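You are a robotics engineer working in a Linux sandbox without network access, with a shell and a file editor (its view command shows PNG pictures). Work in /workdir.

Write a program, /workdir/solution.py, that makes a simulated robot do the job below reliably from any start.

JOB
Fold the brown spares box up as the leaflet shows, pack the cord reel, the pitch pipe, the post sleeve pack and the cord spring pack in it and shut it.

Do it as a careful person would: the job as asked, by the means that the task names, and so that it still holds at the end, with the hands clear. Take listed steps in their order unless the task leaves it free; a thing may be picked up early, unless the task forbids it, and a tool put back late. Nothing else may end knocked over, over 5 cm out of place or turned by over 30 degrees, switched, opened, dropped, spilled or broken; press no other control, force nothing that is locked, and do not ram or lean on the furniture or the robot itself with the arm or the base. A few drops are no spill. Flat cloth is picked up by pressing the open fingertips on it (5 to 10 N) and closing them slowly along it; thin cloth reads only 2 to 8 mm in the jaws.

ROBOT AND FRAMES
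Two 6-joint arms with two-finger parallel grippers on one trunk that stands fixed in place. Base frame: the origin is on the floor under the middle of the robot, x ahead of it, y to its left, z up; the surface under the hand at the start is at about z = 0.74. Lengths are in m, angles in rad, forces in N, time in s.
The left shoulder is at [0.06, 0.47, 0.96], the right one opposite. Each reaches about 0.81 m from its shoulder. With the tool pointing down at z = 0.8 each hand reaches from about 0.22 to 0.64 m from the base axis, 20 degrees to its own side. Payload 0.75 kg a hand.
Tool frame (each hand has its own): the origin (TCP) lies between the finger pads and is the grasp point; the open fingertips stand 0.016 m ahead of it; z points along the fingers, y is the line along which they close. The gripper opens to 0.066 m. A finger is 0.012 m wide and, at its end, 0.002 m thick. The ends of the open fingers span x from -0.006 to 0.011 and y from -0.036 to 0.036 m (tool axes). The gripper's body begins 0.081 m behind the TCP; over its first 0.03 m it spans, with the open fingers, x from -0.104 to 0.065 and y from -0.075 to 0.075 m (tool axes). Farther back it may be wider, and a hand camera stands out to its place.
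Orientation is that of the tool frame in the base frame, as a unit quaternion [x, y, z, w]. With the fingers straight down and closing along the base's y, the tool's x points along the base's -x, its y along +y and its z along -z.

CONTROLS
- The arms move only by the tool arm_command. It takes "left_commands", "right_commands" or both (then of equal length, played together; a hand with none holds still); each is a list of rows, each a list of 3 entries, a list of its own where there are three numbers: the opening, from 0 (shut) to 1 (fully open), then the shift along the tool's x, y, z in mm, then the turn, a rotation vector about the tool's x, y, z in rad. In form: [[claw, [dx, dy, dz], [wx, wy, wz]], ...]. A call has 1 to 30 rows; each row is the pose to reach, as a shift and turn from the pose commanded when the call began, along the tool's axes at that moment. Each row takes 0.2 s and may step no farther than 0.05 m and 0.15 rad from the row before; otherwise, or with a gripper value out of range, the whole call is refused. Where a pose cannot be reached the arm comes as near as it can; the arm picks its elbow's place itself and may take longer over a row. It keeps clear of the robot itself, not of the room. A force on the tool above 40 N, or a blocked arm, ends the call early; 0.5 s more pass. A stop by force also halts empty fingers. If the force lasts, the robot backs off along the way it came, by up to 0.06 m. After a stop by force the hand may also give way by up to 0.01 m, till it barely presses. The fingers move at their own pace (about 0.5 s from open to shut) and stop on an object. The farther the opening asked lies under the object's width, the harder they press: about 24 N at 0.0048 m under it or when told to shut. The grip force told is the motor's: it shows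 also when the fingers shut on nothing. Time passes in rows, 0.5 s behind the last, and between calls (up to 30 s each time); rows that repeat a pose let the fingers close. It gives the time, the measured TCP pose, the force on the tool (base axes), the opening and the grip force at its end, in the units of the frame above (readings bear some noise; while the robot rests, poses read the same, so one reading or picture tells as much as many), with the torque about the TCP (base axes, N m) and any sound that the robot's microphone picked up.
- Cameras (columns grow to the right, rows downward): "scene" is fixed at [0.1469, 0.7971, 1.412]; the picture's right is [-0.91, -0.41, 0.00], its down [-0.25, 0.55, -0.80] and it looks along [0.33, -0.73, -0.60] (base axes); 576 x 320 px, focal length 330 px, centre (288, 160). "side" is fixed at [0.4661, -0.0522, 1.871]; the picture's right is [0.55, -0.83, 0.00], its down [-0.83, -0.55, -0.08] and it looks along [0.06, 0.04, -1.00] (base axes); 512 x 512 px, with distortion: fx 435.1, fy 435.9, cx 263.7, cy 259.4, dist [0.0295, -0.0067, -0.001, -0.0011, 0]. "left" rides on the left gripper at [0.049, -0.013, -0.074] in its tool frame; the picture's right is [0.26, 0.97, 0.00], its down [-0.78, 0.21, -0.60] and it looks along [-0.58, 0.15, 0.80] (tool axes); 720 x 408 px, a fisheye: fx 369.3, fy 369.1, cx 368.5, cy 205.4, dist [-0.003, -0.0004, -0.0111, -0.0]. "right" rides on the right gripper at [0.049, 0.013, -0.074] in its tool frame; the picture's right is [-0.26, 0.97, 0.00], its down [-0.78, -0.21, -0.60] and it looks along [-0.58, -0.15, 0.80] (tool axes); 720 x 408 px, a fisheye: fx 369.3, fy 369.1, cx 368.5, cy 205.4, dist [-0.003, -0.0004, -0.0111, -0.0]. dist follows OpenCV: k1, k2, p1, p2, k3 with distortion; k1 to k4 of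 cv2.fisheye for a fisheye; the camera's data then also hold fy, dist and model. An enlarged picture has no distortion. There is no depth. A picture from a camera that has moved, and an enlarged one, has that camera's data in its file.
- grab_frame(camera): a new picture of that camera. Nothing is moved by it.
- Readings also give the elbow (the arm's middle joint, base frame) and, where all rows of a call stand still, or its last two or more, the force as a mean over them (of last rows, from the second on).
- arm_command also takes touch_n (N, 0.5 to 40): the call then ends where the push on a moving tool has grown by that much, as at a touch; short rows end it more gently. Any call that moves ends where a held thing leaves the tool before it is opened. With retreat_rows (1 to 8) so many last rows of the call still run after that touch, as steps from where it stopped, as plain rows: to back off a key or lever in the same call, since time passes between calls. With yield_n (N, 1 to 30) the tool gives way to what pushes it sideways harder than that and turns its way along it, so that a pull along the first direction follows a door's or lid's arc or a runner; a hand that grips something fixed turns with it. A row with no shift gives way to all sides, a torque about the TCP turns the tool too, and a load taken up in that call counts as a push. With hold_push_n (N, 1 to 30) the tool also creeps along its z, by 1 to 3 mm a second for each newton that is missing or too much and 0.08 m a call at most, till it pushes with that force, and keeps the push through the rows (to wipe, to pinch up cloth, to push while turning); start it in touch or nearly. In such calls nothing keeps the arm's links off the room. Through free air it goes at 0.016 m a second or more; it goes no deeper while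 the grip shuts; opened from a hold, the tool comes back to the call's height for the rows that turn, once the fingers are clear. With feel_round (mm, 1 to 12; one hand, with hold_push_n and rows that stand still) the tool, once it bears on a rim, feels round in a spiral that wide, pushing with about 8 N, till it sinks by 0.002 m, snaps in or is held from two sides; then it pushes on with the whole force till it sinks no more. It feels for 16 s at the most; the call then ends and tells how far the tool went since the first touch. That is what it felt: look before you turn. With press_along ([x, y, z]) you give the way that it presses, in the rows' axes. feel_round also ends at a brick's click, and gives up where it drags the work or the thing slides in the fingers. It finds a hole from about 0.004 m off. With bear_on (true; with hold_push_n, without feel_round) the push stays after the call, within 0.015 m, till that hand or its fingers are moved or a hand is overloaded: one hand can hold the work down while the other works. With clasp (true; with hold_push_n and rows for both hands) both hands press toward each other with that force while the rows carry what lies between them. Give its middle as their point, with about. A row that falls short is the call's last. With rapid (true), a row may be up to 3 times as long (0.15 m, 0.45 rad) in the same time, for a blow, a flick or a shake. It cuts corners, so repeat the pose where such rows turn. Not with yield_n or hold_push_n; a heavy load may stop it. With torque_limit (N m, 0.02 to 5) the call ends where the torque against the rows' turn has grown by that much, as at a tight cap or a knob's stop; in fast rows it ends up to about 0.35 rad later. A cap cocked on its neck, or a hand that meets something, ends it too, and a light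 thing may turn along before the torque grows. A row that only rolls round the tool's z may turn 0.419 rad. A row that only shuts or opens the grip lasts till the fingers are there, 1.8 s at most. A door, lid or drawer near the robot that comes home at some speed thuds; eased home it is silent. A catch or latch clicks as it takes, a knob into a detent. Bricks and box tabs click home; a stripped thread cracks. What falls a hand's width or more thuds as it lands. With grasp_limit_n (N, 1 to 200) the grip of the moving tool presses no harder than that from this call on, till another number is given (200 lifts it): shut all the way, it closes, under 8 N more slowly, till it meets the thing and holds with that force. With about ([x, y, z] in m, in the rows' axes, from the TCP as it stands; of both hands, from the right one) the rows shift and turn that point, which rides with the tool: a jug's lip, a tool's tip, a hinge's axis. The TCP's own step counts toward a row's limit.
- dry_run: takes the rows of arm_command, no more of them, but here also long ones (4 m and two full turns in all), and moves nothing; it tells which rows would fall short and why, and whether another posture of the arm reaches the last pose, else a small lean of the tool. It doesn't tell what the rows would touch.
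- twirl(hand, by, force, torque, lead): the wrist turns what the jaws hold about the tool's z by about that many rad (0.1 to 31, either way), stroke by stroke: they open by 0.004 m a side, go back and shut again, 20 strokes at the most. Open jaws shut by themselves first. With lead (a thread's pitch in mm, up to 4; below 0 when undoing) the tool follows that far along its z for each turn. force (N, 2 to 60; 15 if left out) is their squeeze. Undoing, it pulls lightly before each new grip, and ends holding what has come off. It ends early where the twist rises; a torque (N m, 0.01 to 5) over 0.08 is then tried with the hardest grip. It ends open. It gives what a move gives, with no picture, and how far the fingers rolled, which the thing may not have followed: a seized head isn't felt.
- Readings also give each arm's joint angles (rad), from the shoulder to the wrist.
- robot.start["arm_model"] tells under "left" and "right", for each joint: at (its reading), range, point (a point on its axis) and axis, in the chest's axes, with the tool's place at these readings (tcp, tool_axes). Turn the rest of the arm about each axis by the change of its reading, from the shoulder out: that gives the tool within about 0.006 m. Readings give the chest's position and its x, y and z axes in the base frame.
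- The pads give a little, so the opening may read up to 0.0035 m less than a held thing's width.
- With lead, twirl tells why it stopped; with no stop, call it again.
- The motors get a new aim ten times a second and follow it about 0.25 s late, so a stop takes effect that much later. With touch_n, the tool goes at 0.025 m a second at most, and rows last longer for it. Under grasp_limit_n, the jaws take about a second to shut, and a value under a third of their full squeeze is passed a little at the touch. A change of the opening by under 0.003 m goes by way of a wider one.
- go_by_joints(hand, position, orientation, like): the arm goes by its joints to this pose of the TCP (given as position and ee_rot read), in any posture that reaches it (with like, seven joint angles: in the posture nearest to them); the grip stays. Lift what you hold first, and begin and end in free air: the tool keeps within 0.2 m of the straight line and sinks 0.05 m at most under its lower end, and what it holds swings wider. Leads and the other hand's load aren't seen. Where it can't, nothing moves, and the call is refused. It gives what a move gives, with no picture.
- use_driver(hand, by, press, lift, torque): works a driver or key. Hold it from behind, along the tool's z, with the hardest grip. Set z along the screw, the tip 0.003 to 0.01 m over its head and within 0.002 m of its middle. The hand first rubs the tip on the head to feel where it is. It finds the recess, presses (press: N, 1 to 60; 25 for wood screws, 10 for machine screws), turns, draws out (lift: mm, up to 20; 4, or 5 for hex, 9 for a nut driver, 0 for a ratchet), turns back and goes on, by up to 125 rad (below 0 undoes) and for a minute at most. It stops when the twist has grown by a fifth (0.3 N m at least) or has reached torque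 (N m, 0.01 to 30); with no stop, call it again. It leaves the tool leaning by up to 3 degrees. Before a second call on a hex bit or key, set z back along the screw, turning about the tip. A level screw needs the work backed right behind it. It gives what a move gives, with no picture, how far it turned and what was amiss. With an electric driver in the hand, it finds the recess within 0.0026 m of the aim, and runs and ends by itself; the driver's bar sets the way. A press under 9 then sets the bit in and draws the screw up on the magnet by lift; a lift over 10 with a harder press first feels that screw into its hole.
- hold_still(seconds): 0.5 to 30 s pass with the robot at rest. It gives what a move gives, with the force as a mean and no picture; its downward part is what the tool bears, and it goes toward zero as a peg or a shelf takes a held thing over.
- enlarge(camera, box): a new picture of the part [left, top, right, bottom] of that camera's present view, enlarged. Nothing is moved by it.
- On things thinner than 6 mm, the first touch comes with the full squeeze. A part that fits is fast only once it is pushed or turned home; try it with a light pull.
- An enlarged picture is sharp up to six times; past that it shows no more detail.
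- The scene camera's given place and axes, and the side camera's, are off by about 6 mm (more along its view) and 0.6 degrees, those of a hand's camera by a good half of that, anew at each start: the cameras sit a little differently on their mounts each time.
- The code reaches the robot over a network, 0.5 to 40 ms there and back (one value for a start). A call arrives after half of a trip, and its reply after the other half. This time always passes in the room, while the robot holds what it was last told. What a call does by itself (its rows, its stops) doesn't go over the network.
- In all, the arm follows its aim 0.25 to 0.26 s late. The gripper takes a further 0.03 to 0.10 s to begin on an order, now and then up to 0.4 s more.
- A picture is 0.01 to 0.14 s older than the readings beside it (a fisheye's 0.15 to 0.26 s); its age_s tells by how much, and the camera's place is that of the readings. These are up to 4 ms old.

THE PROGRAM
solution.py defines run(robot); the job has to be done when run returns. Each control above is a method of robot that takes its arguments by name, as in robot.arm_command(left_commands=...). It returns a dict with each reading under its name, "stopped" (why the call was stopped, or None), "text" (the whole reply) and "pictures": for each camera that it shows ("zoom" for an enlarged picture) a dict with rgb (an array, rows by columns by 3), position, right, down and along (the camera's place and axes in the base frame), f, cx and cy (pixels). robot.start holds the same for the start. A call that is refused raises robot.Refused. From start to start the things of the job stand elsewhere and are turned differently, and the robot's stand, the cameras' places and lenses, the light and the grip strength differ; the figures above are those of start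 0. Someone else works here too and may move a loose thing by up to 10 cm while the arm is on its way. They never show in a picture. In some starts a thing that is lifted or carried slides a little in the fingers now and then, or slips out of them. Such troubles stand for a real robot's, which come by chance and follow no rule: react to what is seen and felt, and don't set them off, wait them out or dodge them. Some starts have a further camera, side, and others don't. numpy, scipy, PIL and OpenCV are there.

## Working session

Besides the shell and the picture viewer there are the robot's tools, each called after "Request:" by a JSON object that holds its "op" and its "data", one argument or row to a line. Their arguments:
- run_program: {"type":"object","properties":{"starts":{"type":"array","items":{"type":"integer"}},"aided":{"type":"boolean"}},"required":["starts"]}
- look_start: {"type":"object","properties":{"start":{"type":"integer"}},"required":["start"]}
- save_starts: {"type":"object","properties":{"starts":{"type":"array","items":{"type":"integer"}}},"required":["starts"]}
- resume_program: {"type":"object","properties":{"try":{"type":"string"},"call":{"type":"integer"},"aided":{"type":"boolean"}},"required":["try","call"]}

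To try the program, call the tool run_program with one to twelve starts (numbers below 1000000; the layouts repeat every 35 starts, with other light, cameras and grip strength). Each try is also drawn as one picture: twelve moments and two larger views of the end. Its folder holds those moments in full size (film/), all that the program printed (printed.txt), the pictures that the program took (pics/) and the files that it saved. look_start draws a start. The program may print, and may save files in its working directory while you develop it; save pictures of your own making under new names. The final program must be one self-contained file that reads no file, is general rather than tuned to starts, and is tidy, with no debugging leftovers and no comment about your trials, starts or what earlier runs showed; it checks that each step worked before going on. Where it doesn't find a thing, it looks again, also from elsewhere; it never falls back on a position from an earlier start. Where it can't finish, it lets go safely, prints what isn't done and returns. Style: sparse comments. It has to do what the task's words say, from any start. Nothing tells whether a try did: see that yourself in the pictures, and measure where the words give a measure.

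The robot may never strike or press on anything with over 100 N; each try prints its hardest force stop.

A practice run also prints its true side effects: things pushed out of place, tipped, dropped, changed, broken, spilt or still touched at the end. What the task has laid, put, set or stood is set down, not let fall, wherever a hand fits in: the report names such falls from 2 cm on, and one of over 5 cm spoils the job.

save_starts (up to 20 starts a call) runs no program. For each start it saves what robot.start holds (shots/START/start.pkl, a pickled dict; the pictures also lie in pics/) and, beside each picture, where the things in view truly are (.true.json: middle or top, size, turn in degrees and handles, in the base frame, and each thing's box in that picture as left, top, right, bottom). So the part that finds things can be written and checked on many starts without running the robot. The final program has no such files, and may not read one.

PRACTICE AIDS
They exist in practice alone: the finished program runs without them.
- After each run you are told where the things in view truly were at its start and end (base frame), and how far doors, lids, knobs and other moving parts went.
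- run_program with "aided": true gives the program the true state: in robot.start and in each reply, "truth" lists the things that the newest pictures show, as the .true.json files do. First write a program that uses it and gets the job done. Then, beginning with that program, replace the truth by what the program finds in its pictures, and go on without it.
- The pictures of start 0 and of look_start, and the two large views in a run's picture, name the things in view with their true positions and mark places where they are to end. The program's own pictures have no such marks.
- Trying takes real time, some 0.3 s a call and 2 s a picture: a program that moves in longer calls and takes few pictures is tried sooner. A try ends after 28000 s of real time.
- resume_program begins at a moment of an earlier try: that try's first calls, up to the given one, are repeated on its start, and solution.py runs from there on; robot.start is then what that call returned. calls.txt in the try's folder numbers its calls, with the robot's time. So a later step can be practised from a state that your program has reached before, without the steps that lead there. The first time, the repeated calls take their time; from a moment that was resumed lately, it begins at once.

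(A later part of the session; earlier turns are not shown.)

```bash
cd /workdir; cat src/f_pack.py src/g_job.py; cat dev/devlib.py
```

```text
# ---------------------------------------------------------------- packing

OVER_THINGS, OVER_WALLS = 0.034, 0.064
SLOTS = [(x, y) for y in (34, -34) for x in (43, -43)]


def gripping(p, R):
    """Where the fingertips are when they hold a thing whose foot is at p."""
    return p + R[:, 2] * [1, 1, 0] * 0.007 + Z * (0.005 + 0.02 * abs(R[2, 1]))


def looking(p, R):
    return gripping(p, R) + R @ [0.018, 0, -0.085]


def carries(arm, R, route, turn):
    """Whether the arm follows the route without a jump, turning the thing on the first leg."""
    poses = [(route[0] + (route[1] - route[0]) * s, rot_z(turn * s) @ R) for s in np.linspace(0, 1, 9)]
    joints = [arm.easy(gripping(p, R), R) for p, R in poses + [(p, poses[-1][1]) for p in route[2:]]]
    return all(q is not None for q in joints) and np.abs(np.diff(joints, axis=0)).max() < 1


class Packer(Folder):
    """Picks the things up and sets them down. A grasp is the hand's orientation, which turns with the thing."""

    def __init__(self, robot):
        super().__init__(robot)
        self.items = [Item(*row) for row in ITEMS]

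    def others(self, item):
        return [i for i in self.items if i is not item and i.p is not None]

    def grasps(self, arm, item, most=45):
        """The grasps that the arm reaches, each with its cost; the most upright and roomy first."""
        tops = [i.corners(*i.p[:2], i.yaw)[1] for i in self.others(item)]
        card = self.box.points(*EDGES[:2])[::3]
        near = np.vstack([[Z * 9], card[card[:, 2] > TABLE + 0.01], *tops, *((c + np.roll(c, 1, 0)) / 2 for c in tops)])
        headings = range(0, 360, 20) if item.round else np.degrees(item.yaw) + A([0, 180])
        found = []
        for heading, lean, tilt in product(headings, range(-min(most, 30), most + 1, 5), (0, 6, -6, 12, -12)[:5 if most else 1]):
            R = leaning(heading, lean) @ rot(X * rad(tilt))
            q = arm.easy(gripping(item.p, R), R)
            if q is not None and all(arm.easy(p, R) is not None for p in (gripping(item.p + Z * 0.04, R), looking(item.p, R))):
                tips = [item.p + Z * 0.015 + R[:, 1] * s * (item.size[1] / 2 + 0.012) for s in (1, -1)]
                room = cdist(np.vstack([tips, arm.body(q)]), near).min()
                found.append((abs(lean) + 3 * abs(tilt) + 2 * abs(q[5]) + 1500 * max(0, 0.022 - room), R))
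        return sorted(found, key=lambda grasp: grasp[0])

    def carry(self, item, plan):
        """plan() gives the arm, the grasp, the route of the thing's foot, and its turn about the vertical."""
        rig, was = self.rig, item.p
        arm, R = plan()[:2]
        rig.rise(arm, height=0.12)
        if not item.find(rig.look_from({arm: Goal(looking(item.p, R), R, 1)})):
            item.p = None
            raise Failed(f'the {item.name} is not where it was')
        if np.linalg.norm(item.p - was) > 0.015:
            raise Failed(f'the {item.name} has moved')

        arm, R, route, turn = plan()
        at, opening = gripping(item.p, R), min(1, (item.size[1] + 0.017) / FULL_OPEN)
        rig.swing({arm: Goal(at - R[:, 2] * 0.06, R, opening)})
        rig.go(arm, at - R[:, 2] * 0.03)
        rig.settle(arm)
        rig.go(arm, at, speed=0.06)
        rig.go(arm, grip=0, wait=4)
        item.p, down = None, rot_z(turn) @ R
        self.check_grip(arm, item)
        rig.move({arm: [Goal(at + Z * 0.01), Goal(gripping(route[0], R))]}, speed=0.06, carrying=True)
        rig.move({arm: [Goal(gripping(p, down), down) for p in route[1:-1]]}, speed=0.12, carrying=True)
        rig.settle(arm, within=0.002)
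        self.check_grip(arm, item)
        rig.go(arm, gripping(route[-1], down), force=-Z, speed=0.06, carrying=True, wait=1)
        rig.make_up(arm, -Z, 3)
        self.check_grip(arm, item)
        rig.go(arm, grip=(item.size[1] + 0.009) / FULL_OPEN, force=0 * Z, wait=3)
        item.p, item.yaw = A([*route[-1][:2], TABLE]), item.yaw + turn
        rig.go(arm, arm.aim[0] - down[:, 2] * 0.03, speed=0.08)
        rig.rise(arm, height=0.12)

    def check_grip(self, arm, item):
        self.note_item(f'width {arm.width * 1000:.1f}', item)
        if not -0.006 < arm.width - item.size[1] < 0.003:
            raise Failed(f'the {item.name} is not between the jaws')

    def by_nearness(self, item):
        return sorted(self.rig.arms, key=lambda a: np.linalg.norm(a.shoulder - item.p))

    def upright(self, item, within):
        arm = self.by_nearness(item)[0]
        return np.linalg.norm((item.p - arm.shoulder)[:2]) < within and bool(self.grasps(arm, item, 0))

    def set_aside(self, item, room):
        """Sets it down on the nearest cell of room where a hand can take it from above."""
        def plan():
            arm = self.by_nearness(item)[0]
            reach = np.linalg.norm((GRID - arm.shoulder)[..., :2], axis=2)
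            apart = [np.linalg.norm(GRID - i.p, axis=2) > 0.095 for i in self.others(item)]
            spots = GRID[np.all([room, reach > 0.23, reach < 0.53, GRID[..., 1] * arm.side > 0, *apart], 0)]
            spots = spots[np.argsort(np.linalg.norm(spots - item.p, axis=1))]
            for (_, R), to in product(self.grasps(arm, item)[:3], spots[::20]):
                turn = wrap(rad(bearing(to - arm.shoulder) - bearing(item.p - arm.shoulder)))
                route = [item.p + Z * OVER_THINGS, to + Z * OVER_THINGS, to]
                if carries(arm, R, route, turn):
                    return arm, R, route, turn
            raise Failed(f'no place is found to set the {item.name} aside')
        if self.grasps(self.by_nearness(item)[0], item):
            self.carry(item, plan)
        else:
            self.draw_near(item)

    def draw_near(self, item):
        """Draws a thing that no grasp reaches towards the middle of the arm's range, under a fingertip."""
        rig, arm = self.rig, self.by_nearness(item)[0]
        top = item.p + Z * item.size[2]
        to = top + unit((arm.home - top) * [1, 1, 0]) * 0.06
        R, item.p = reaching(arm, [top, to]), None
        rig.travel({arm: Goal(standing(top + Z * 0.015, R), R, 0)}, height=0.12)
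        rig.move({arm: [Goal(standing(top, R), force=-Z * 4), Goal(standing(to, R))]}, speed=0.05)
        rig.rise(arm)

    def put_in(self, item):
        """Brings it in over a side, well in front of the wings, with the hand's large camera turned from the lid."""
        box = self.box

        def plan():
            taken = [i.p for i in self.others(item) if i.packed]
            free = [slot for slot in SLOTS if all(np.linalg.norm(box.at(*slot) - p) > 0.045 for p in taken)]
            across, side = box.along(1, 0) if item.round else box.along(0, 1), np.sign(box.local(item.p)[0])
            for arm in self.by_nearness(item):
                ways = [(cost, R, wrap(rad(bearing(across * s) - bearing(R[:, 1]))))
                        for cost, R in self.grasps(arm, item, 0) for s in (1, -1)]
                ways.sort(key=lambda way: way[0] + 4 * abs(way[2]))
                for (x, y), (_, R, turn) in product(sorted(free, key=lambda slot: -slot[0] * side), ways):
                    route = [item.p + Z * OVER_THINGS, box.at(side * 155, -25) + Z * OVER_THINGS]
                    route += [box.at(*spot) + Z * OVER_WALLS for spot in ((side * 155, -25), (x, -25), (x, y))] + [box.at(x, y, 3)]
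                    if rot_z(turn) @ R[:, 0] @ box.along(0, 1) > -0.5 and carries(arm, R, route, turn):
                        return arm, R, route, turn
            raise Failed(f'no hand takes the {item.name} to the box')
        self.carry(item, plan)


# ---------------------------------------------------------------- the job

# x, y towards the front wall and turn of the box for each part of the work
FOLDING, BENDING, PACKING = (0.411, 0.028, 1.5), (0.368, -0.018, -11), (0.39, 0, 90)
LIFTING = {1: (0.4, 0.02, 1), -1: (0.419, 0.04, 2.5)}
STANDING = {1: (0.411, 0.05, 3), -1: (0.421, 0.035, 1.5)}
# x, y, z, heading, lean and roll of the left hand; the right one mirrors it
SURVEY = [(0.30, 0.44, 1.04, 0, -5, 15), (0.27, 0.20, 1.04, 10, 0, 15), (0.36, 0.30, 1.04, 70, -5, 15)]
SIGHTS = [(0.415, 0.17, 1.03, -90, -5, 15), (0.33, 0.16, 0.95, 0, 0, 0), (0.30, 0.17, 0.88, -40, 25, 20),
          (0.45, 0.20, 0.86, -100, 30, -25), (0.40, 0.17, 0.93, -30, 10, 100), (0.36, 0.15, 0.84, -30, 0, -20)]
LID_PARTS = ('back_wall', 'lid', 'flap', 'far_wing', 'near_wing')


def both(rig, x, y, z, heading, lean, roll, middle=0.0):
    return {a: Goal(A([x, middle + y * a.side, z]), leaning(heading * a.side, lean, roll * a.side), 1) for a in rig.arms}


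def eye_at(arm, p, heading, lean):
    """The goal that brings a hand's camera to p."""
    R = leaning(heading, lean, 15 * arm.side)
    return Goal(p - R @ [0.046, -0.013 * arm.side, -0.09], R, 1)


class Job(Packer):
    todo = 'finding the blank'

    def free_height(self):
        return max(0.12, self.box.outlines()[:, 2].max() - TABLE + 0.05) if self.box else 0.12

    def survey(self, higher=0.0):
        """Views of the whole table."""
        rig, views = self.rig, []
        rig.rise(*rig.arms, height=self.free_height())
        for k, (x, y, z, *turn) in enumerate(SURVEY):
            views += rig.look_from(both(rig, x + higher / 2, y, z + higher, *turn))
            if k < 2:
                views.append(rig.overview(GRID[::20, ::20].reshape(-1, 3)))
        return views

    def calibrate(self, views, reaches):
        """Looks at the flat blank from many postures to learn the errors of joints and cameras."""
        rig = self.rig
        for sight in SIGHTS:
            views += rig.look_from(both(rig, *sight, np.clip(0.6 * self.box.at(0, 70)[1], -0.04, 0.04)))
            if sight[2] == 0.88:
                views.append(rig.overview(self.box.outlines() * 1.2 - self.box.at(0, 70) * 0.2))
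        self.box, errors, misses = calibrate(views, roughly(views, self.box), rig.errors, reaches)
        good = len(misses) > 500 and np.median(misses) < 0.8
        if good:
            rig.errors = errors
            for arm in rig.arms:
                arm.correct(errors[arm.name])
                arm.sight = past_fingers([v for v in views if v.arm is arm])
        self.note_cal(views, misses)
        return good

    def find_blank(self):
        for higher in 0, 0.03, -0.04:
            views = self.survey(higher)
            self.box = find_box(views, Box([0, 0, 0]))
            if misfit(views, self.box) < 0.3 and self.calibrate(views, (40, 30, 20, 12, 6, 4)):
                return views
        raise Failed('the blank is not found')

    def find(self, item, views=None):
        for higher in 0, 0.03, -0.04:
            if item.find(views or self.survey(higher)):
                return
            views = None
        raise Failed(f'the {item.name} is not found')

    def sights(self, higher):
        """Where the hands look at the box from."""
        box, up = self.box, Z * higher
        if abs(box.along(0, 1)[0]) > 0.7:
            return {a: eye_at(a, A([0.33, 0.21 * a.side, 1.13]) + up, -75 * a.side, 0) for a in self.rig.arms}
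        ahead, back = bearing(box.along(0, 1)), bearing(box.along(0, -1))
        if self.free_height() > 0.16:
            return {self.front: eye_at(self.front, box.at(0, -175, 390) + up, ahead, 10),
                    self.back: eye_at(self.back, box.at(-150, 260, 410) + up, bearing(box.along(1, -0.6)), 5)}
        box = box.moved_to(*FOLDING) if abs(box.local(box.moved_to(*FOLDING).at(0, 0))[:2]).max() > 70 else box
        return {self.front: eye_at(self.front, box.at(0, -190, 380) + up, ahead, -5),
                self.back: eye_at(self.back, box.at(0, 210, 380) + up, back, -5)}

    def measure(self, loose=()):
        """Finds the box's place and the angles of the loose creases."""
        rig, views, expected = self.rig, [], self.box
        rig.rise(*rig.arms)
        for again in range(3):
            if again:
                views += self.survey(0.02 * (again - 1))
                self.box = max(self.box, Box(find_box(views, self.box).state, self.box.mirror), key=partial(overlap, views))
            else:
                views += rig.look_from(self.sights(0))
                views.append(rig.overview(self.box.outlines() * 1.3 - self.box.at(0, 50) * 0.3))
            self.box, misses = exactly(views, roughly(views, self.box, loose), loose)
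            for name in loose:
                if name.endswith('_ear') or name.endswith('_side') and self.box[name] > 45:
                    self.box = self.box.bent(**{name: plainest(views, self.box, name, expected[name])})
            self.note_fit(views, loose, misses)
            if misfit(views, self.box) < 0.04 and np.sum(misses < 1.5) > 60:
                return views
        raise Failed('the box is not seen as it should be')

    def repeat(self, what, action, done, loose=(), place=None, tries=3):
        """Does a step, looks at the result, and does it again while that falls short."""
        self.todo, reason = what, None
        for _ in range(tries):
            if done():
                return
            if place:
                self.bring(place, partial(self.reaches, action))
                self.todo = what
            try:
                action()
            except Failed as failure:
                reason = failure
                self.note_failed(failure)
                self.rig.let_go(self.free_height())
            self.measure(loose)
        if not done():
            raise Failed(reason or 'it did not stay as it was put')

    def bring(self, place, there=None):
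        """Moves the box to where both hands reach what comes next."""
        def near():
            return np.all(np.abs(self.box.pose - self.box.moved_to(*place).pose) < [0.015, 0.02, 0.08])

        def move():
            (self.slide if self.box['front_wall'] > 60 else self.drag)(self.box.moved_to(*place))
        self.repeat('moving the box into reach', move, there or near, tries=6)

    def working_room(self):
        """The cells that the blank and the low parts of the hands will pass over."""
        to, mask = self.box.moved_to(*FOLDING), np.zeros(GRID.shape[:2], np.uint8)
        way = [self.box.changed((to.state - self.box.state) * share) for share in np.linspace(0, 1, 12)]
        for box in way + [to.moved_to(*place) for place in (*LIFTING.values(), *STANDING.values())]:
            mask |= painted(cells(box.outlines()), mask.shape)
        for x, ends in ((35, 80), (-360, 0)), ((35, 80), (0, 400)), ((-170, 160), (-150, 150)):
            cv2.fillConvexPoly(mask, cv2.convexHull(cells([to.at(*corner) for corner in product(x, ends)])), 1)
        return cv2.distanceTransform(1 - mask, cv2.DIST_L2, 5) * CELL

    def handle(self, item, what, action, done):
        self.todo, reason = what, None
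        for _ in range(6):
            if item.p is None:
                self.find(item)
            if done():
                return
            was = item.p
            try:
                action()
            except Failed as failure:
< truncated lines 296-369 >
...id', close, lambda: self.box['back_wall'] + self.box['lid'] > 174, LID_PARTS[:2], BENDING)

    def begin(self):
        self.clear_table(self.find_blank())
        self.bring(FOLDING)
        self.todo = 'measuring the blank'
        if not self.calibrate([], (15, 8, 5, 4)):
            raise Failed('its outline is not seen well enough')

    def work(self):
        for part in self.begin, self.fold_tray, self.fold_lid, self.pack, self.shut:
            part()


def run(robot):
    job = Job(robot)
    try:
        job.work()
        print('Done: the box is folded, packed and shut.')
    except (Failed, robot.Refused) as failure:
        print(f'Not done: {job.todo} and all that follows it ({failure}).')
        job.rig.let_go(job.free_height())
import glob,sys,pickle,time,os,traceback
SRC=os.environ.get('SRC','/workdir/src')
exec(compile(''.join(open(f).read() for f in sorted(glob.glob(SRC+'/*.py'))),'/tmp/all.py','exec'))
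from scipy.spatial import cKDTree
np.set_printoptions(precision=4,suppress=True,linewidth=200)
OPT=dict(trust=False,pics=False,notes=True,stop=None,skip=0)
def r1(v,n=1): return str(np.round(A(v,float),n).tolist()).replace(',','')
class Spy:
    def __init__(s,robot,n=0): s.r=robot; s.start=robot.start; s.Refused=robot.Refused; s.n=n; s.truth={}; s.fresh=set(); s.clock=0; s.note(robot.start)
    def note(s,r):
        if r.get('truth'): s.fresh=set()
        for t in r.get('truth') or []:
            k=t['name'].replace('brown spares box ',''); s.truth[k]=t; s.fresh.add(k)
        for l in r.get('text','').split('\n'):
            if l and not(l.startswith(('left','right','clock','chest','taken','stops so far')) and 'short' not in l or 'times; it has' in l): print('   >>',s.n,l[:200])
        if 'clock' in r: s.clock=r['clock']
    def __getattr__(s,name):
        def f(**k):
            s.n+=1; r=getattr(s.r,name)(**k); s.note(r); return r
        return f
LONG={'right side':'side','left side':'side','right front ear':'front_ear','left front ear':'front_ear','right back ear':'back_ear','left back ear':'back_ear','front wall':'front_wall','wall top':'wall_top','inner wall':'inner_wall','back wall':'back_wall','lid':'lid','lid flap':'flap','right lid wing':'wing','left lid wing':'wing'}
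def short(n): return ''.join(w[0] for w in n.split('_')).upper() if '_' in n and n not in('front_wall','far_wing') else {'front_wall':'FRONT','far_wing':'FWG'}.get(n,n)
def true_angles(rig,mirror,fresh=True):
    out={}
    for k,t in rig.robot.truth.items():
        if k in LONG and(not fresh or k in rig.robot.fresh):
            pre=('far_' if(mirror>0)==k.startswith('right') else 'near_') if k.startswith(('left','right')) else ''
            out[pre+LONG[k]]=t['now']
    return out
def true_pose(rig):
    T=rig.robot.truth; t=T['brown spares box']; yaw=rad(t['yaw'])
    ks=[k for k in('lid flap','lid','back wall','front wall') if k in rig.robot.fresh and abs(T[k]['pivot'][2]-0.7415)<0.002]
    if ks:
        k=ks[0]; d=(A(T[k]['pivot'])-t['centre'])*(-1 if k=='front wall' else 1); y2=np.arctan2(d[1],d[0])-np.pi/2
        if abs(wrap(y2-yaw))<rad(0.8): yaw+=np.clip(wrap(y2-yaw),-rad(0.5),rad(0.5))
    return A([*t['centre'][:2],yaw])
def aided(rig): return 'brown spares box' in getattr(rig.robot,'truth',{})
def pose_err(rig,box):
    e=box.pose-true_pose(rig); e[2]=wrap(e[2]); return e*[1000,1000,57.3]
def plain(v): return(v.name,{k:x for k,x in v.data.items()},None if v.arm is None else v.motors)
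def unplain(p,errors):
    arm=None
    if p[2] is not None: arm=Arm(p[0]); arm.motors=p[2]
    return View(p[1],p[0],arm,errors[p[0]])
def dump(self,kind,views,**extra):
    rig=self.rig
    if aided(rig): extra.update(true=true_pose(rig),angles=true_angles(rig,self.box.mirror),old=true_angles(rig,self.box.mirror,False),items={n:rig.robot.truth.get(n) for n,_,_ in ITEMS})
    V=[(n,{**d,'rgb':cv2.imencode('.webp',d['rgb'],[cv2.IMWRITE_WEBP_QUALITY,101])[1]},m) for n,d,m in map(plain,views)]
    pickle.dump(dict(views=V,errors=rig.errors,state=self.box.state,mirror=self.box.mirror,todo=self.todo,sight={a.name:a.sight is True or cv2.imencode('.png',a.sight*np.uint8(255))[1] for a in rig.arms},**extra),open(f'{kind}_{rig.robot.n:04d}.pk','wb'))
def load(path):
    d=pickle.load(open(path,'rb')); d['views']=[unplain((n,{**p,'rgb':cv2.imdecode(p['rgb'],1)},m),d['errors']) for n,p,m in d['views']]
    for v in d['views']:
        if v.arm and v.name in d.get('sight',{}): v.arm.sight=d['sight'][v.name] is True or cv2.imdecode(d['sight'][v.name],0)>0
    d['box']=Box(d['state'],d['mirror']); return d
def _note(self,tag,arm,cam='scene',pic=False,shape=None):
    if not OPT['notes'] or isinstance(self.rig,Rehearsal): return
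    rig=self.rig; box=self.box; p=box.local(arm.pose[0]); e=p-box.local(arm.aim[0]); more=''
    if pic and OPT['pics']: rig.overview(arm.pose[0]+A(list(product(*[(-.09,.09)]*3))))
    elif cam and OPT['pics'] and aided(rig): rig.call('grab_frame',camera='scene')
    if OPT['pics'] and aided(rig) and(cam or pic): more=' '.join(f'{short(k)}={v:.0f}' for k,v in true_angles(rig,box.mirror).items() if abs(v-box[k])>2.5)+' d'+r1(-pose_err(rig,box))
    print(f'    [{rig.robot.n}] {tag}: p',r1(p,0),'err',r1(e),'F',r1(box.local(box.at(0,0)+arm.felt*MM),0),'w %.1f N %.0f'%(arm.width*1000,arm.squeeze),more)
def _note_near(self,views):
    b,res=exactly(views,self.box); d=self.box.local(b.at(0,0))
    print(f'    [{self.rig.robot.n}] near: misfit {misfit(views,self.box):.3f} shift',r1([*d[:2],np.degrees(b.pose[2]-self.box.pose[2])]),len(res))
    dump(self,'near',views)
def _note_cal(self,views,misses):
    rig=self.rig; print(f'  [{rig.robot.n}] cal n={len(misses)} med={np.median(misses):.2f}',r1(self.box.pose,3),'err '+r1(pose_err(rig,self.box)) if aided(rig) else '')
    for n,e in rig.errors.items(): print('     ',n,r1(e*1000,0))
    dump(self,'cal',views)
def _note_fit(self,views,loose,misses):
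    rig=self.rig; b=self.box; T=true_angles(rig,b.mirror) if aided(rig) else {}
    names=[n for n in PANELS if n in loose or abs(T.get(n,b[n])-b[n])>5]
    print(f'  [{rig.robot.n}] t={rig.robot.clock:.0f} fit',r1([b.pose[0]*1000,b.pose[1]*1000,np.degrees(b.pose[2])]),'err '+r1(pose_err(rig,b)) if aided(rig) else '',' '.join(f'{short(n)}={b[n]:.0f}'+(f'({T[n]:.0f})' if n in T else '') for n in names),f'n={np.sum(misses<1.5)}/{len(misses)} mis={misfit(views,b):.3f}')
    dump(self,'fit',views,loose=loose,before=self.__dict__.get('before'))
    if OPT['trust'] and T:
        bad={n:a for n,a in T.items() if abs(a-b[n])>7 and n not in('wall_top','inner_wall')}
        if bad: print('     TRUTH used for',list(bad)); self.box=b.bent(**bad)
        if np.abs(pose_err(rig,b)*[1,1,3]).max()>9: print('     TRUTH used for pose'); e=pose_err(rig,b)/[1000,1000,57.3]; self.box=self.box.placed(b.pose-e)
def _note_failed(self,f): print(f'  [{self.rig.robot.n}] FAILED:',f)
def _note_item(self,tag,item,yaw=None):
    T=getattr(self.rig.robot,'truth',{}).get(item.name); s=''
    if yaw is not None:
        s=r1(item.p[:2],3)
        if T: s+=' err '+r1([*(item.p-T['centre'])[:2]*1000,np.degrees(wrap(2*(item.yaw-rad(T['yaw'])))/2)*(not item.round)])+f" tilt {T['tilt']}"
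    if yaw is not None or OPT['notes']: print(f'    [{self.rig.robot.n}] {tag}',s)
def _sees(self,box,arms):
    views=[self.look(a) for a in arms]; _note_near(self.job,views); return misfit(views,box)<0.06
Rig.sees=_sees
Folder.note=_note; Job.note_cal=_note_cal; Job.note_fit=_note_fit; Job.note_failed=_note_failed; Packer.note_item=_note_item
_settle,_find=Rig.settle,Item.find
def settle(self,*arms,**k):
    before=[(a.way.copy(),a.aim_q-a.q,np.linalg.norm(a.pose[0]-a.aim[0])) for a in arms]; _settle(self,*arms,**k)
    with open('settle.txt','a') as f:
        for a,(w,m,e) in zip(arms,before): print(self.robot.n,a.side,*np.round(np.r_[a.aim_q,w,m*1000,e*1000,np.linalg.norm(a.pose[0]-a.aim[0])*1000],2),file=f)
def find(self,views):
    ok=_find(self,views); job=OPT.get('job')
    if job:
        if len(views)==1: dump(job,'item',views,item=self.name)
        if ok: job.note_item(f'{self.name} found ({self.score:.2f})',self,0)
        else: print('    ',self.name,'not found in',len(views),round(self.score,2))
    return ok
Rig.settle,Item.find=settle,find
class Halt(Exception): pass
def checkpoint(job,what):
    rig=job.rig; r=rig.robot
    w=watched(rig)
    if w: print('        ',w)
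    print(f'[{r.n}] t={r.clock:.0f} real={time.time()-T0:.0f} {what}')
    if isinstance(r,Spy) and not isinstance(r.r,Fake):
        sc=rig.scene; rig.robot=None; rig.scene=plain(sc)
        pickle.dump((job,r.n,r.truth),open(f'state_{r.n:04d}.pkl','wb')); rig.robot=r; rig.scene=sc
    if OPT['stop'] and OPT['stop'] in what: raise Halt()
_repeat,_handle,_measure=Job.repeat,Job.handle,Job.measure
def repeat(self,what,action,done,*a,**k):
    def act():
        if not isinstance(self.rig,Rehearsal): checkpoint(self,what)
        action()
    return _repeat(self,what,act,done,*a,**k)
def handle(self,item,what,action,done):
    def act(): checkpoint(self,what); action()
    return _handle(self,item,what,act,done)
def measure(self,*a,**k):
    self.before=self.box.state; return _measure(self,*a,**k)
Job.repeat,Job.handle,Job.measure=repeat,handle,measure
T0=time.time()
def resumed(robot):
    best=[]
    for f in sorted(glob.glob('/workdir/runs/*/state_*.pkl'),reverse=True):
        job,n,truth=pickle.load(open(f,'rb'))
        if sum(np.abs(a.chain(a.motors)[0]-robot.start[a.name+'_position']).sum() for a in job.rig.arms)<0.002 and abs(job.__dict__.get('clock',robot.start['clock'])-robot.start['clock'])<12:
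            print('resumed',f); job.rig.robot=Spy(robot,n); job.rig.robot.truth={**truth,**job.rig.robot.truth}; job.rig.scene=unplain(job.rig.scene,job.rig.errors); return job
    raise RuntimeError('no state')
_cp=checkpoint
def checkpoint(job,what): job.clock=job.rig.robot.clock; _cp(job,what)
def dev_run(robot,**opt):
    OPT.update(opt); out=sys.stdout; sys.stdout=open('log.txt','w',buffering=1); end='done'
    job=resumed(robot) if robot.start['clock']>3 else Job(Spy(robot))
    OPT['job']=job.rig.job=job; parts=['begin','fold_tray','fold_lid','pack','shut']
    try:
        if OPT.get('first'): OPT['first'](job)
        for p in parts[parts.index(job.__dict__.get('part','begin')):]: job.part=p; getattr(job,p)()
        checkpoint(job,'END')
    except Halt: end='halted'
    except (Failed,robot.Refused) as f: end=f'not done: {job.todo} ({f})'; traceback.print_exc(limit=-2,file=sys.stdout); job.rig.let_go(job.free_height())
    except Exception: end='crash'; traceback.print_exc(file=sys.stdout)
    print(end,f't={job.rig.robot.clock:.0f} real={time.time()-T0:.0f}'); print(end,file=out)

def _grid(x,y,z,step=14):
    ax=[np.linspace(a,b,max(2,int(np.ceil((b-a)/step))+1)) for a,b in(x,y,z)]
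    P=np.stack(np.meshgrid(*ax,indexing='ij'),-1); m=np.ones(P.shape[:3],bool); m[1:-1,1:-1,1:-1]=False
    return P[m]*MM
DBODY=np.vstack([_grid((-25,22),(-75,75),(-130,-97)),_grid((-107,-55),(-22,22),(-145,-105)),_grid((-55,-25),(-15,15),(-150,-120)),_grid((27,62),(-30,30),(-125,-88)),_grid((-28,25),(-30,30),(-235,-130),20)])
def hand_cloud(arm,q,grip):
    p,R=arm.tip(q); o=grip*33; F=[]
    for d in(0,12,25,40,55,75,97):
        w=6+min(d,60)*0.3; t=2+min(d,75)*0.38
        for s in(-1,1):
            for x in(-w,0,w): F+=[(x,s*(o+d*0.08),-d),(x,s*(o+t),-d)]
    P=np.vstack([A(F)*MM,DBODY])@R.T+p
    pts=arm.chain(q)[2]; e,w=pts[2],pts[3]; ax=unit(w-e); u=unit(cross(ax,Z)); v=cross(ax,u)
    return np.vstack([P,A([e+(w-e)*s+0.035*(u*np.cos(a)+v*np.sin(a)) for s in np.linspace(0,1.08,12) for a in np.arange(6)*np.pi/3])])
def _cloud():
    K,P=[],[]
    for k,(_,_,_,o) in enumerate(PANELS.values()):
        o=A(o,np.float32)
        for x in np.arange(o[:,0].min(),o[:,0].max()+6,6):
            for y in np.arange(o[:,1].min(),o[:,1].max()+6,6):
                if cv2.pointPolygonTest(o,(float(x),float(y)),True)>-1.5: K.append(k); P.append((x,y,1.5))
    return A(K),A(P)
CLOUD=_cloud()
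def watched(rig):
    w=rig.__dict__.get('watch',{}); rig.watch={}
    return ' '.join(f'{k}={v*1000:.0f}' for k,v in w.items())
_play,_swing=Rig.play,Rig.swing
def _watched(self,rows,**k):
    w=self.__dict__.setdefault('watch',{}); job=self.__dict__.get('job')
    T=cKDTree(job.box.points(*CLOUD)) if self.__dict__.get('swinging') and job and job.box else None
    for i in range(len(next(iter(rows.values())))):
        C={a:hand_cloud(a,rows[a][i][4],rows[a][i][2]) if a in rows else hand_cloud(a,a.aim_q,a.grip) for a in self.arms}
        P=np.vstack(list(C.values()))
        for key,val in(('handsS' if self.__dict__.get('swinging') else 'hands',cKDTree(C[self.left]).query(C[self.right],distance_upper_bound=0.2)[0].min()),('plat',np.hypot(np.maximum(P[:,0]-0.18,0),np.maximum(P[:,2]-0.833,0)).min()),
                       ('-foot',-(P[:,0]-(P[:,2]-TABLE)*0.45)[np.abs(P[:,1])<0.4].max(initial=0)),('low',min(c[84:,2].min() for c in C.values())-TABLE),('elbow',min(rows[a][i][4][2] for a in rows)/10),('q4',min(rows[a][i][4][4] for a in rows)/10),
                       ('box',min(T.query(C[a],distance_upper_bound=0.2)[0].min() for a in rows) if T else 9)):
            w[key]=min(w.get(key,0.999),val)
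    return _play(self,rows,**k)
def _swung(self,*a,**k):
    self.swinging=True
    try: return _swing(self,*a,**k)
    finally: self.swinging=False
class Fake:
    Refused=RuntimeError
    def __init__(s,start):
        s.arms={n:Arm(n) for n in('left','right')}; s.cmd={}; s.g={}; s.n=0; s.t=0
        for n,a in s.arms.items(): s.cmd[n]=(A(start[n+'_position']),Rotation.from_quat(start[n+'_ee_rot']).as_matrix()); s.g[n]=1
        s.start={**s.reply(),'pictures':start['pictures']}
    def reply(s):
        r={'stopped':None,'text':'','clock':s.t}
        for n,a in s.arms.items():
            p,R=s.cmd[n]; q=a.solve(p+R@TIP,R)
            if q is None: q=s.__dict__[n]
            s.__dict__[n]=q; j=np.insert(q*a.signs,2,0)
            r.update({n+'_position':p,n+'_ee_rot':Rotation.from_matrix(R).as_quat(),n+'_joint angles':j,n+'_grip_width':max(0.003,s.g[n]*0.066) if abs(s.g[n]*66-39)>0.1 else 0.044,n+'_contact_force':[0,0,0]})
        return r
    def arm_command(s,**k):
        for n in s.arms:
            if n+'_commands' in k:
                rows=k[n+'_commands']; g,d,w=rows[-1]; p,R=s.cmd[n]; s.cmd[n]=(p+R@A(d)*MM,R@rot(w)); s.g[n]=g
        s.t+=0.5+0.2*len(rows)
        return s.reply()
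    def go_by_joints(s,**k): return s.reply()
def draw(v,box,e=None):
    im=v.data['rgb'][:,:,::-1].copy()
    for c in np.split(v.project(box.outlines()),np.flatnonzero(np.diff(CORNERS[0]))+1): cv2.polylines(im,[(c*16).astype(np.int32)],True,(255,255,0),1,cv2.LINE_AA,4)
    if e is not None:
        for p in e.uv: cv2.circle(im,(int(p[0]*16),int(p[1]*16)),24,(0,0,255),-1,cv2.LINE_AA,4)
    return im
def classes(v):
    cl=v.data['rgb'][:,:,::-1]//3; cl[v.pale]=255; cl[v.card]=(0,140,255); cl[v.table]=(0,120,0); return cl
```

```bash
cd /workdir; sed -n 135,248p src/g_job.py; cat solution.py; cat top.sh log.sh logs.sh fk.sh; cat dev/sub.py
```

```text
        to, mask = self.box.moved_to(*FOLDING), np.zeros(GRID.shape[:2], np.uint8)
        way = [self.box.changed((to.state - self.box.state) * share) for share in np.linspace(0, 1, 12)]
        for box in way + [to.moved_to(*place) for place in (*LIFTING.values(), *STANDING.values())]:
            mask |= painted(cells(box.outlines()), mask.shape)
        for x, ends in ((35, 80), (-360, 0)), ((35, 80), (0, 400)), ((-170, 160), (-150, 150)):
            cv2.fillConvexPoly(mask, cv2.convexHull(cells([to.at(*corner) for corner in product(x, ends)])), 1)
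        return cv2.distanceTransform(1 - mask, cv2.DIST_L2, 5) * CELL

    def handle(self, item, what, action, done):
        self.todo, reason = what, None
        for _ in range(6):
            if item.p is None:
                self.find(item)
            if done():
                return
            was = item.p
            try:
                action()
            except Failed as failure:
                reason = failure
                self.note_failed(failure)
                self.rig.let_go(0.12)
                item.p = None if item.p is was else item.p
        raise Failed(reason or 'it did not stay where it was put')

    def clear_table(self, views):
        """Sets aside the things that lie in the way, or too far off to be taken from above."""
        for item in self.items:
            self.todo = f'finding the {item.name}'
            self.find(item, views)
        clearance = self.working_room()
        ground = from_above(views, lambda v: v.table, 0.01).astype(np.uint8)
        for item in self.items:
            cv2.circle(ground, cells(item.p).tolist(), 14, 1, -1)
        ground |= clearance == 0
        ground = cv2.morphologyEx(ground, cv2.MORPH_CLOSE, np.ones((3, 3)))
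        self.room = (cv2.distanceTransform(ground, cv2.DIST_L2, 5) * CELL > 0.055) & (GRID[..., 0] > 0.28)

        def clear(item):
            return clearance[tuple(cells(item.p)[::-1])] > item.size[0] / 2 + 0.012 and self.upright(item, 0.55)

        for item in sorted(self.items, key=lambda i: i.p[0]):
            self.handle(item, f'setting the {item.name} aside', partial(self.set_aside, item, self.room & (clearance > 0.06)),
                        partial(clear, item))

    def fold_tray(self):
        for side, name in SIDES.items():
            self.repeat(f'lifting the {name} side', partial(self.start_side, side), lambda: self.box[name + '_side'] > 4,
                        [name + '_side'], LIFTING[side], 5)
        for side, name in SIDES.items():
            self.repeat(f'folding the {name} side up', partial(self.fold_side, side), lambda: self.box[name + '_side'] > 79,
                        [name + '_side', ear_name(side, 1), ear_name(side, -1)], STANDING[side])
        self.fold_ears(-1)
        self.repeat('rolling the front wall over', self.roll_front, lambda: self.box['front_wall'] > 80, ['front_wall'], FOLDING)
        self.repeat('pressing the tabs home', self.press_tabs, lambda: self.rig.clicks > 1)
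        self.fold_ears(1)

    def fold_ears(self, end):
        for side in SIDES:
            ear = ear_name(side, end)
            self.repeat(f'folding the {ear.replace("_", " ")} in', partial(self.fold_ear, side, end), lambda: self.box[ear] > 76,
                        [ear], FOLDING)

    def fold_lid(self):
        self.repeat('raising the back wall', self.raise_lid, lambda: self.box['back_wall'] > 25, LID_PARTS[:3], FOLDING)
        for side, name in SIDES.items():
            self.repeat(f'folding the {name} wing in', partial(self.bend_wing, side), lambda: self.box[name + '_wing'] > 80,
                        (*LID_PARTS[:3], name + '_wing'), BENDING)
        self.repeat('folding the flap in', self.bend_flap, lambda: self.box['flap'] > 45, LID_PARTS[:3], BENDING)

    def inside(self, item):
        x, y, _ = self.box.local(item.p)
        return abs(x) < 80 and abs(y) < 70

    def pack_one(self, item):
        if not self.upright(item, 0.565):
            away = np.abs(GRID[..., 1] - self.box.pose[1]) > 0.2
            return self.set_aside(item, self.room & away)
        self.put_in(item)
        if not item.find(self.measure()):
            item.p = None

    def pack(self):
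        self.bring(PACKING)
        for item in self.items:
            self.handle(item, f'packing the {item.name}', partial(self.pack_one, item), partial(self.inside, item))
            item.packed = True

    def shut(self):
        def close():
            self.lower_lid()
            self.tuck_flap()
        self.repeat('shutting the lid', close, lambda: self.box['back_wall'] + self.box['lid'] > 174, LID_PARTS[:2], BENDING)

    def begin(self):
        self.clear_table(self.find_blank())
        self.bring(FOLDING)
        self.todo = 'measuring the blank'
        if not self.calibrate([], (15, 8, 5, 4)):
            raise Failed('its outline is not seen well enough')

    def work(self):
        for part in self.begin, self.fold_tray, self.fold_lid, self.pack, self.shut:
            part()


def run(robot):
    job = Job(robot)
    try:
        job.work()
        print('Done: the box is folded, packed and shut.')
    except (Failed, robot.Refused) as failure:
        print(f'Not done: {job.todo} and all that follows it ({failure}).')
        job.rig.let_go(job.free_height())
import sys; sys.path.insert(0,'/workdir/dev')
from devlib import *
def run(robot): dev_run(robot, trust=False, pics=False, notes=True)
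# top.sh dirs...: the steps, fits and failures of runs
for d in "$@"; do echo "== $d"; grep -v "^    \[.*: p \|^      *\(left\|right\|scene\) \[\|width \|near: \|^  File\|^    [a-z]\|^Traceback\|\^^" $d/log.txt | sed 's/\.0\b//g; s/^ *//; s/ real=[0-9]*//; s/ tilt 0//; s/; the commanded.*//; s/stopped in row/row/; s/the held thing //' | cut -c1-${W:-140}; done
d=/workdir/runs/$(ls -t /workdir/runs | head -1); echo $d; cat $d/log.txt | cut -c1-${1:-220}
# logs.sh n [width]: logs of the last n runs
for d in $(ls -d /workdir/runs/* | tail -$1); do echo "== $d"; cut -c1-${2:-170} $d/log.txt | sed 's/\.0\b//g; s/^ *//' ; done
cat src/*.py > /tmp/all.py; python3 dev/fakerun.py "$@" 2>&1 | awk '/^\[|^start/{printf "\n%s",$0;next}{printf " |%s",$0}' | sed 's/  */ /g; s/real=[0-9]* //; s/ elbow=[0-9]*//; s/ low=[0-9]*//'; echo
def sub(f,a,b,n=1):
    f='/workdir/'+f if f[0]!='/' else f
    s=open(f).read(); assert s.count(a)>=1,(f,a); assert n==0 or s.count(a)==1,('many',f,a); open(f,'w').write(s.replace(a,b))
```

```bash
cd /workdir; ls runs | tail -20; ls runs/074_start5/; grep -n "" runs/074_start5/log.txt | sed -n '/rolling/,$p' | head -70
```

```text
067_start5
068_start5
069_start5
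070_start5
071_start0
071_start18
071_start19
071_start30
072_start0
072_start18
072_start19
072_start30
072_start5
072_start7
073_start19
073_start5
074_start0
074_start18
074_start19
074_start5
cal_0033.pk
cal_0105.pk
calls.txt
film
film.png
fit_0086.pk
fit_0123.pk
fit_0144.pk
fit_0161.pk
fit_0181.pk
fit_0198.pk
fit_0215.pk
fit_0233.pk
fit_0253.pk
fit_0278.pk
fit_0291.pk
fit_0305.pk
fit_0317.pk
item_0036.pk
item_0052.pk
log.txt
near_0073.pk
near_0112.pk
near_0130.pk
near_0151.pk
near_0167.pk
near_0188.pk
near_0205.pk
near_0222.pk
near_0241.pk
near_0257.pk
near_0283.pk
near_0297.pk
near_0309.pk
pics
printed.txt
settle.txt
solution.py
state_0033.pkl
state_0050.pkl
state_0066.pkl
state_0105.pkl
state_0123.pkl
state_0144.pkl
state_0161.pkl
state_0181.pkl
state_0198.pkl
state_0215.pkl
state_0233.pkl
state_0253.pkl
state_0278.pkl
state_0291.pkl
state_0305.pkl
108:[253] t=379 real=528 rolling the front wall over
109:    [257] near: misfit 0.011 shift [-7.8 -14.2 -0.1] 37
110:    [260] under: p [57.0 -188.0 8.0] err [2.2 -1.0 -0.1] F [-6.0 -4.0 3.0] w 0.0 N 17 
111:    [262] 17: p [57.0 -91.0 83.0] err [2.1 -0.9 1.2] F [-6.0 -5.0 4.0] w 39.8 N 0 
112:    [263] 72: p [58.0 -64.0 56.0] err [2.9 3.4 7.1] F [-6.0 -5.0 7.0] w 60.5 N 1 
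113:    [264] 96: p [57.0 -64.0 37.0] err [1.6 -0.2 0.9] F [-5.0 -2.0 6.0] w 57.1 N 1 
114:    [265] 120: p [55.0 -63.0 25.0] err [-0.4 1.6 0.2] F [0.0 1.0 5.0] w 49.0 N 2 
115:    [266] 140: p [53.0 -67.0 18.0] err [-1.7 1.7 1.0] F [-6.0 -5.0 5.0] w 38.6 N 1 
116:    [267] 155: p [54.0 -71.0 13.0] err [-1.4 2.3 1.6] F [-8.0 -7.0 5.0] w 27.9 N 1 
117:    [269] squeezed: p [55.0 -79.0 15.0] err [-0.1 3.6 3.2] F [4.0 6.0 -6.0] w 11.6 N 19 
118:    [270] more: p [55.0 -80.0 15.0] err [0.3 2.7 3.1] F [4.0 5.0 -5.0] w 9.9 N 16 
119:    [271] rocked: p [55.0 -82.0 14.0] err [0.2 0.9 2.3] F [-9.0 -8.0 13.0] w 9.1 N 23 
120:    [272] open: p [53.0 -84.0 7.0] err [-2.1 -1.8 -6.0] F [-1.0 -1.0 -3.0] w 24.1 N 0 
121:  [278] t=420 fit [424.6 42.1 182.3] err [-0.4 3.1 -0.2] FRONT=89(90) WT=90(70) IW=90(108) n=617/721 mis=0.002
122:[278] t=420 real=580 pressing the tabs home
123:    [283] near: misfit 0.008 shift [0.0 1.7 0.1] 107
124:    [284] press 6: p [-1.0 -83.0 55.0] err [-0.9 -2.3 1.3] F [2.0 2.0 18.0] w 39.9 N 0 
125:    [285] press 12: p [-1.0 -83.0 55.0] err [-0.8 -2.4 1.2] F [4.0 2.0 26.0] w 39.9 N 0 
126:    [286] press 18: p [-1.0 -83.0 55.0] err [-0.7 -2.4 1.1] F [3.0 3.0 33.0] w 39.9 N 0 
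127:  [291] t=434 fit [424.9 42.4 182.4] err [-0.1 2.4 -0.1] WT=90(70) IW=90(108) n=583/695 mis=0.002
128:[291] t=434 real=597 pressing the tabs home
129:    [297] near: misfit 0.009 shift [-0.8 1.8 0.0] 110
130:    [298] press 6: p [-2.0 -83.0 56.0] err [-1.6 -1.6 1.6] F [-3.0 -2.0 19.0] w 40.0 N 0 
131:    [299] press 12: p [-1.0 -83.0 55.0] err [-1.5 -1.6 1.5] F [-6.0 -4.0 23.0] w 40.0 N 0 
132:    [300] press 18: p [-1.0 -83.0 55.0] err [-1.4 -1.7 1.3] F [1.0 1.0 30.0] w 40.0 N 0 
133:  [305] t=449 fit [425.1 42.0 182.4] err [0.1 3.0 -0.1] WT=90(70) IW=90(108) n=593/698 mis=0.002
134:[305] t=449 real=617 pressing the tabs home
135:    [309] near: misfit 0.008 shift [-0.5 1.6 0.0] 109
136:    [310] press 6: p [-2.0 -81.0 56.0] err [-1.8 -0.3 1.7] F [-1.0 -2.0 19.0] w 40.0 N 0 
137:    [311] press 12: p [-2.0 -81.0 56.0] err [-1.8 -0.2 1.6] F [3.0 3.0 25.0] w 40.0 N 0 
138:    [312] press 18: p [-2.0 -81.0 56.0] err [-1.7 -0.2 1.5] F [4.0 3.0 34.0] w 40.0 N 0 
139:  [317] t=462 fit [425.6 42.6 182.3] err [0.6 3.6 -0.2] WT=90(70) IW=90(107) n=601/705 mis=0.002
140:Traceback (most recent call last):
141:  File "/workdir/dev/devlib.py", line 118, in repeat
142:    return _repeat(self,what,act,done,*a,**k)
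143:  File "/tmp/all.py", line 1609, in repeat
144:    raise Failed(reason or 'it did not stay as it was put')
145:devlib.Failed: it did not stay as it was put
146:not done: pressing the tabs home (it did not stay as it was put) t=468 real=640
```

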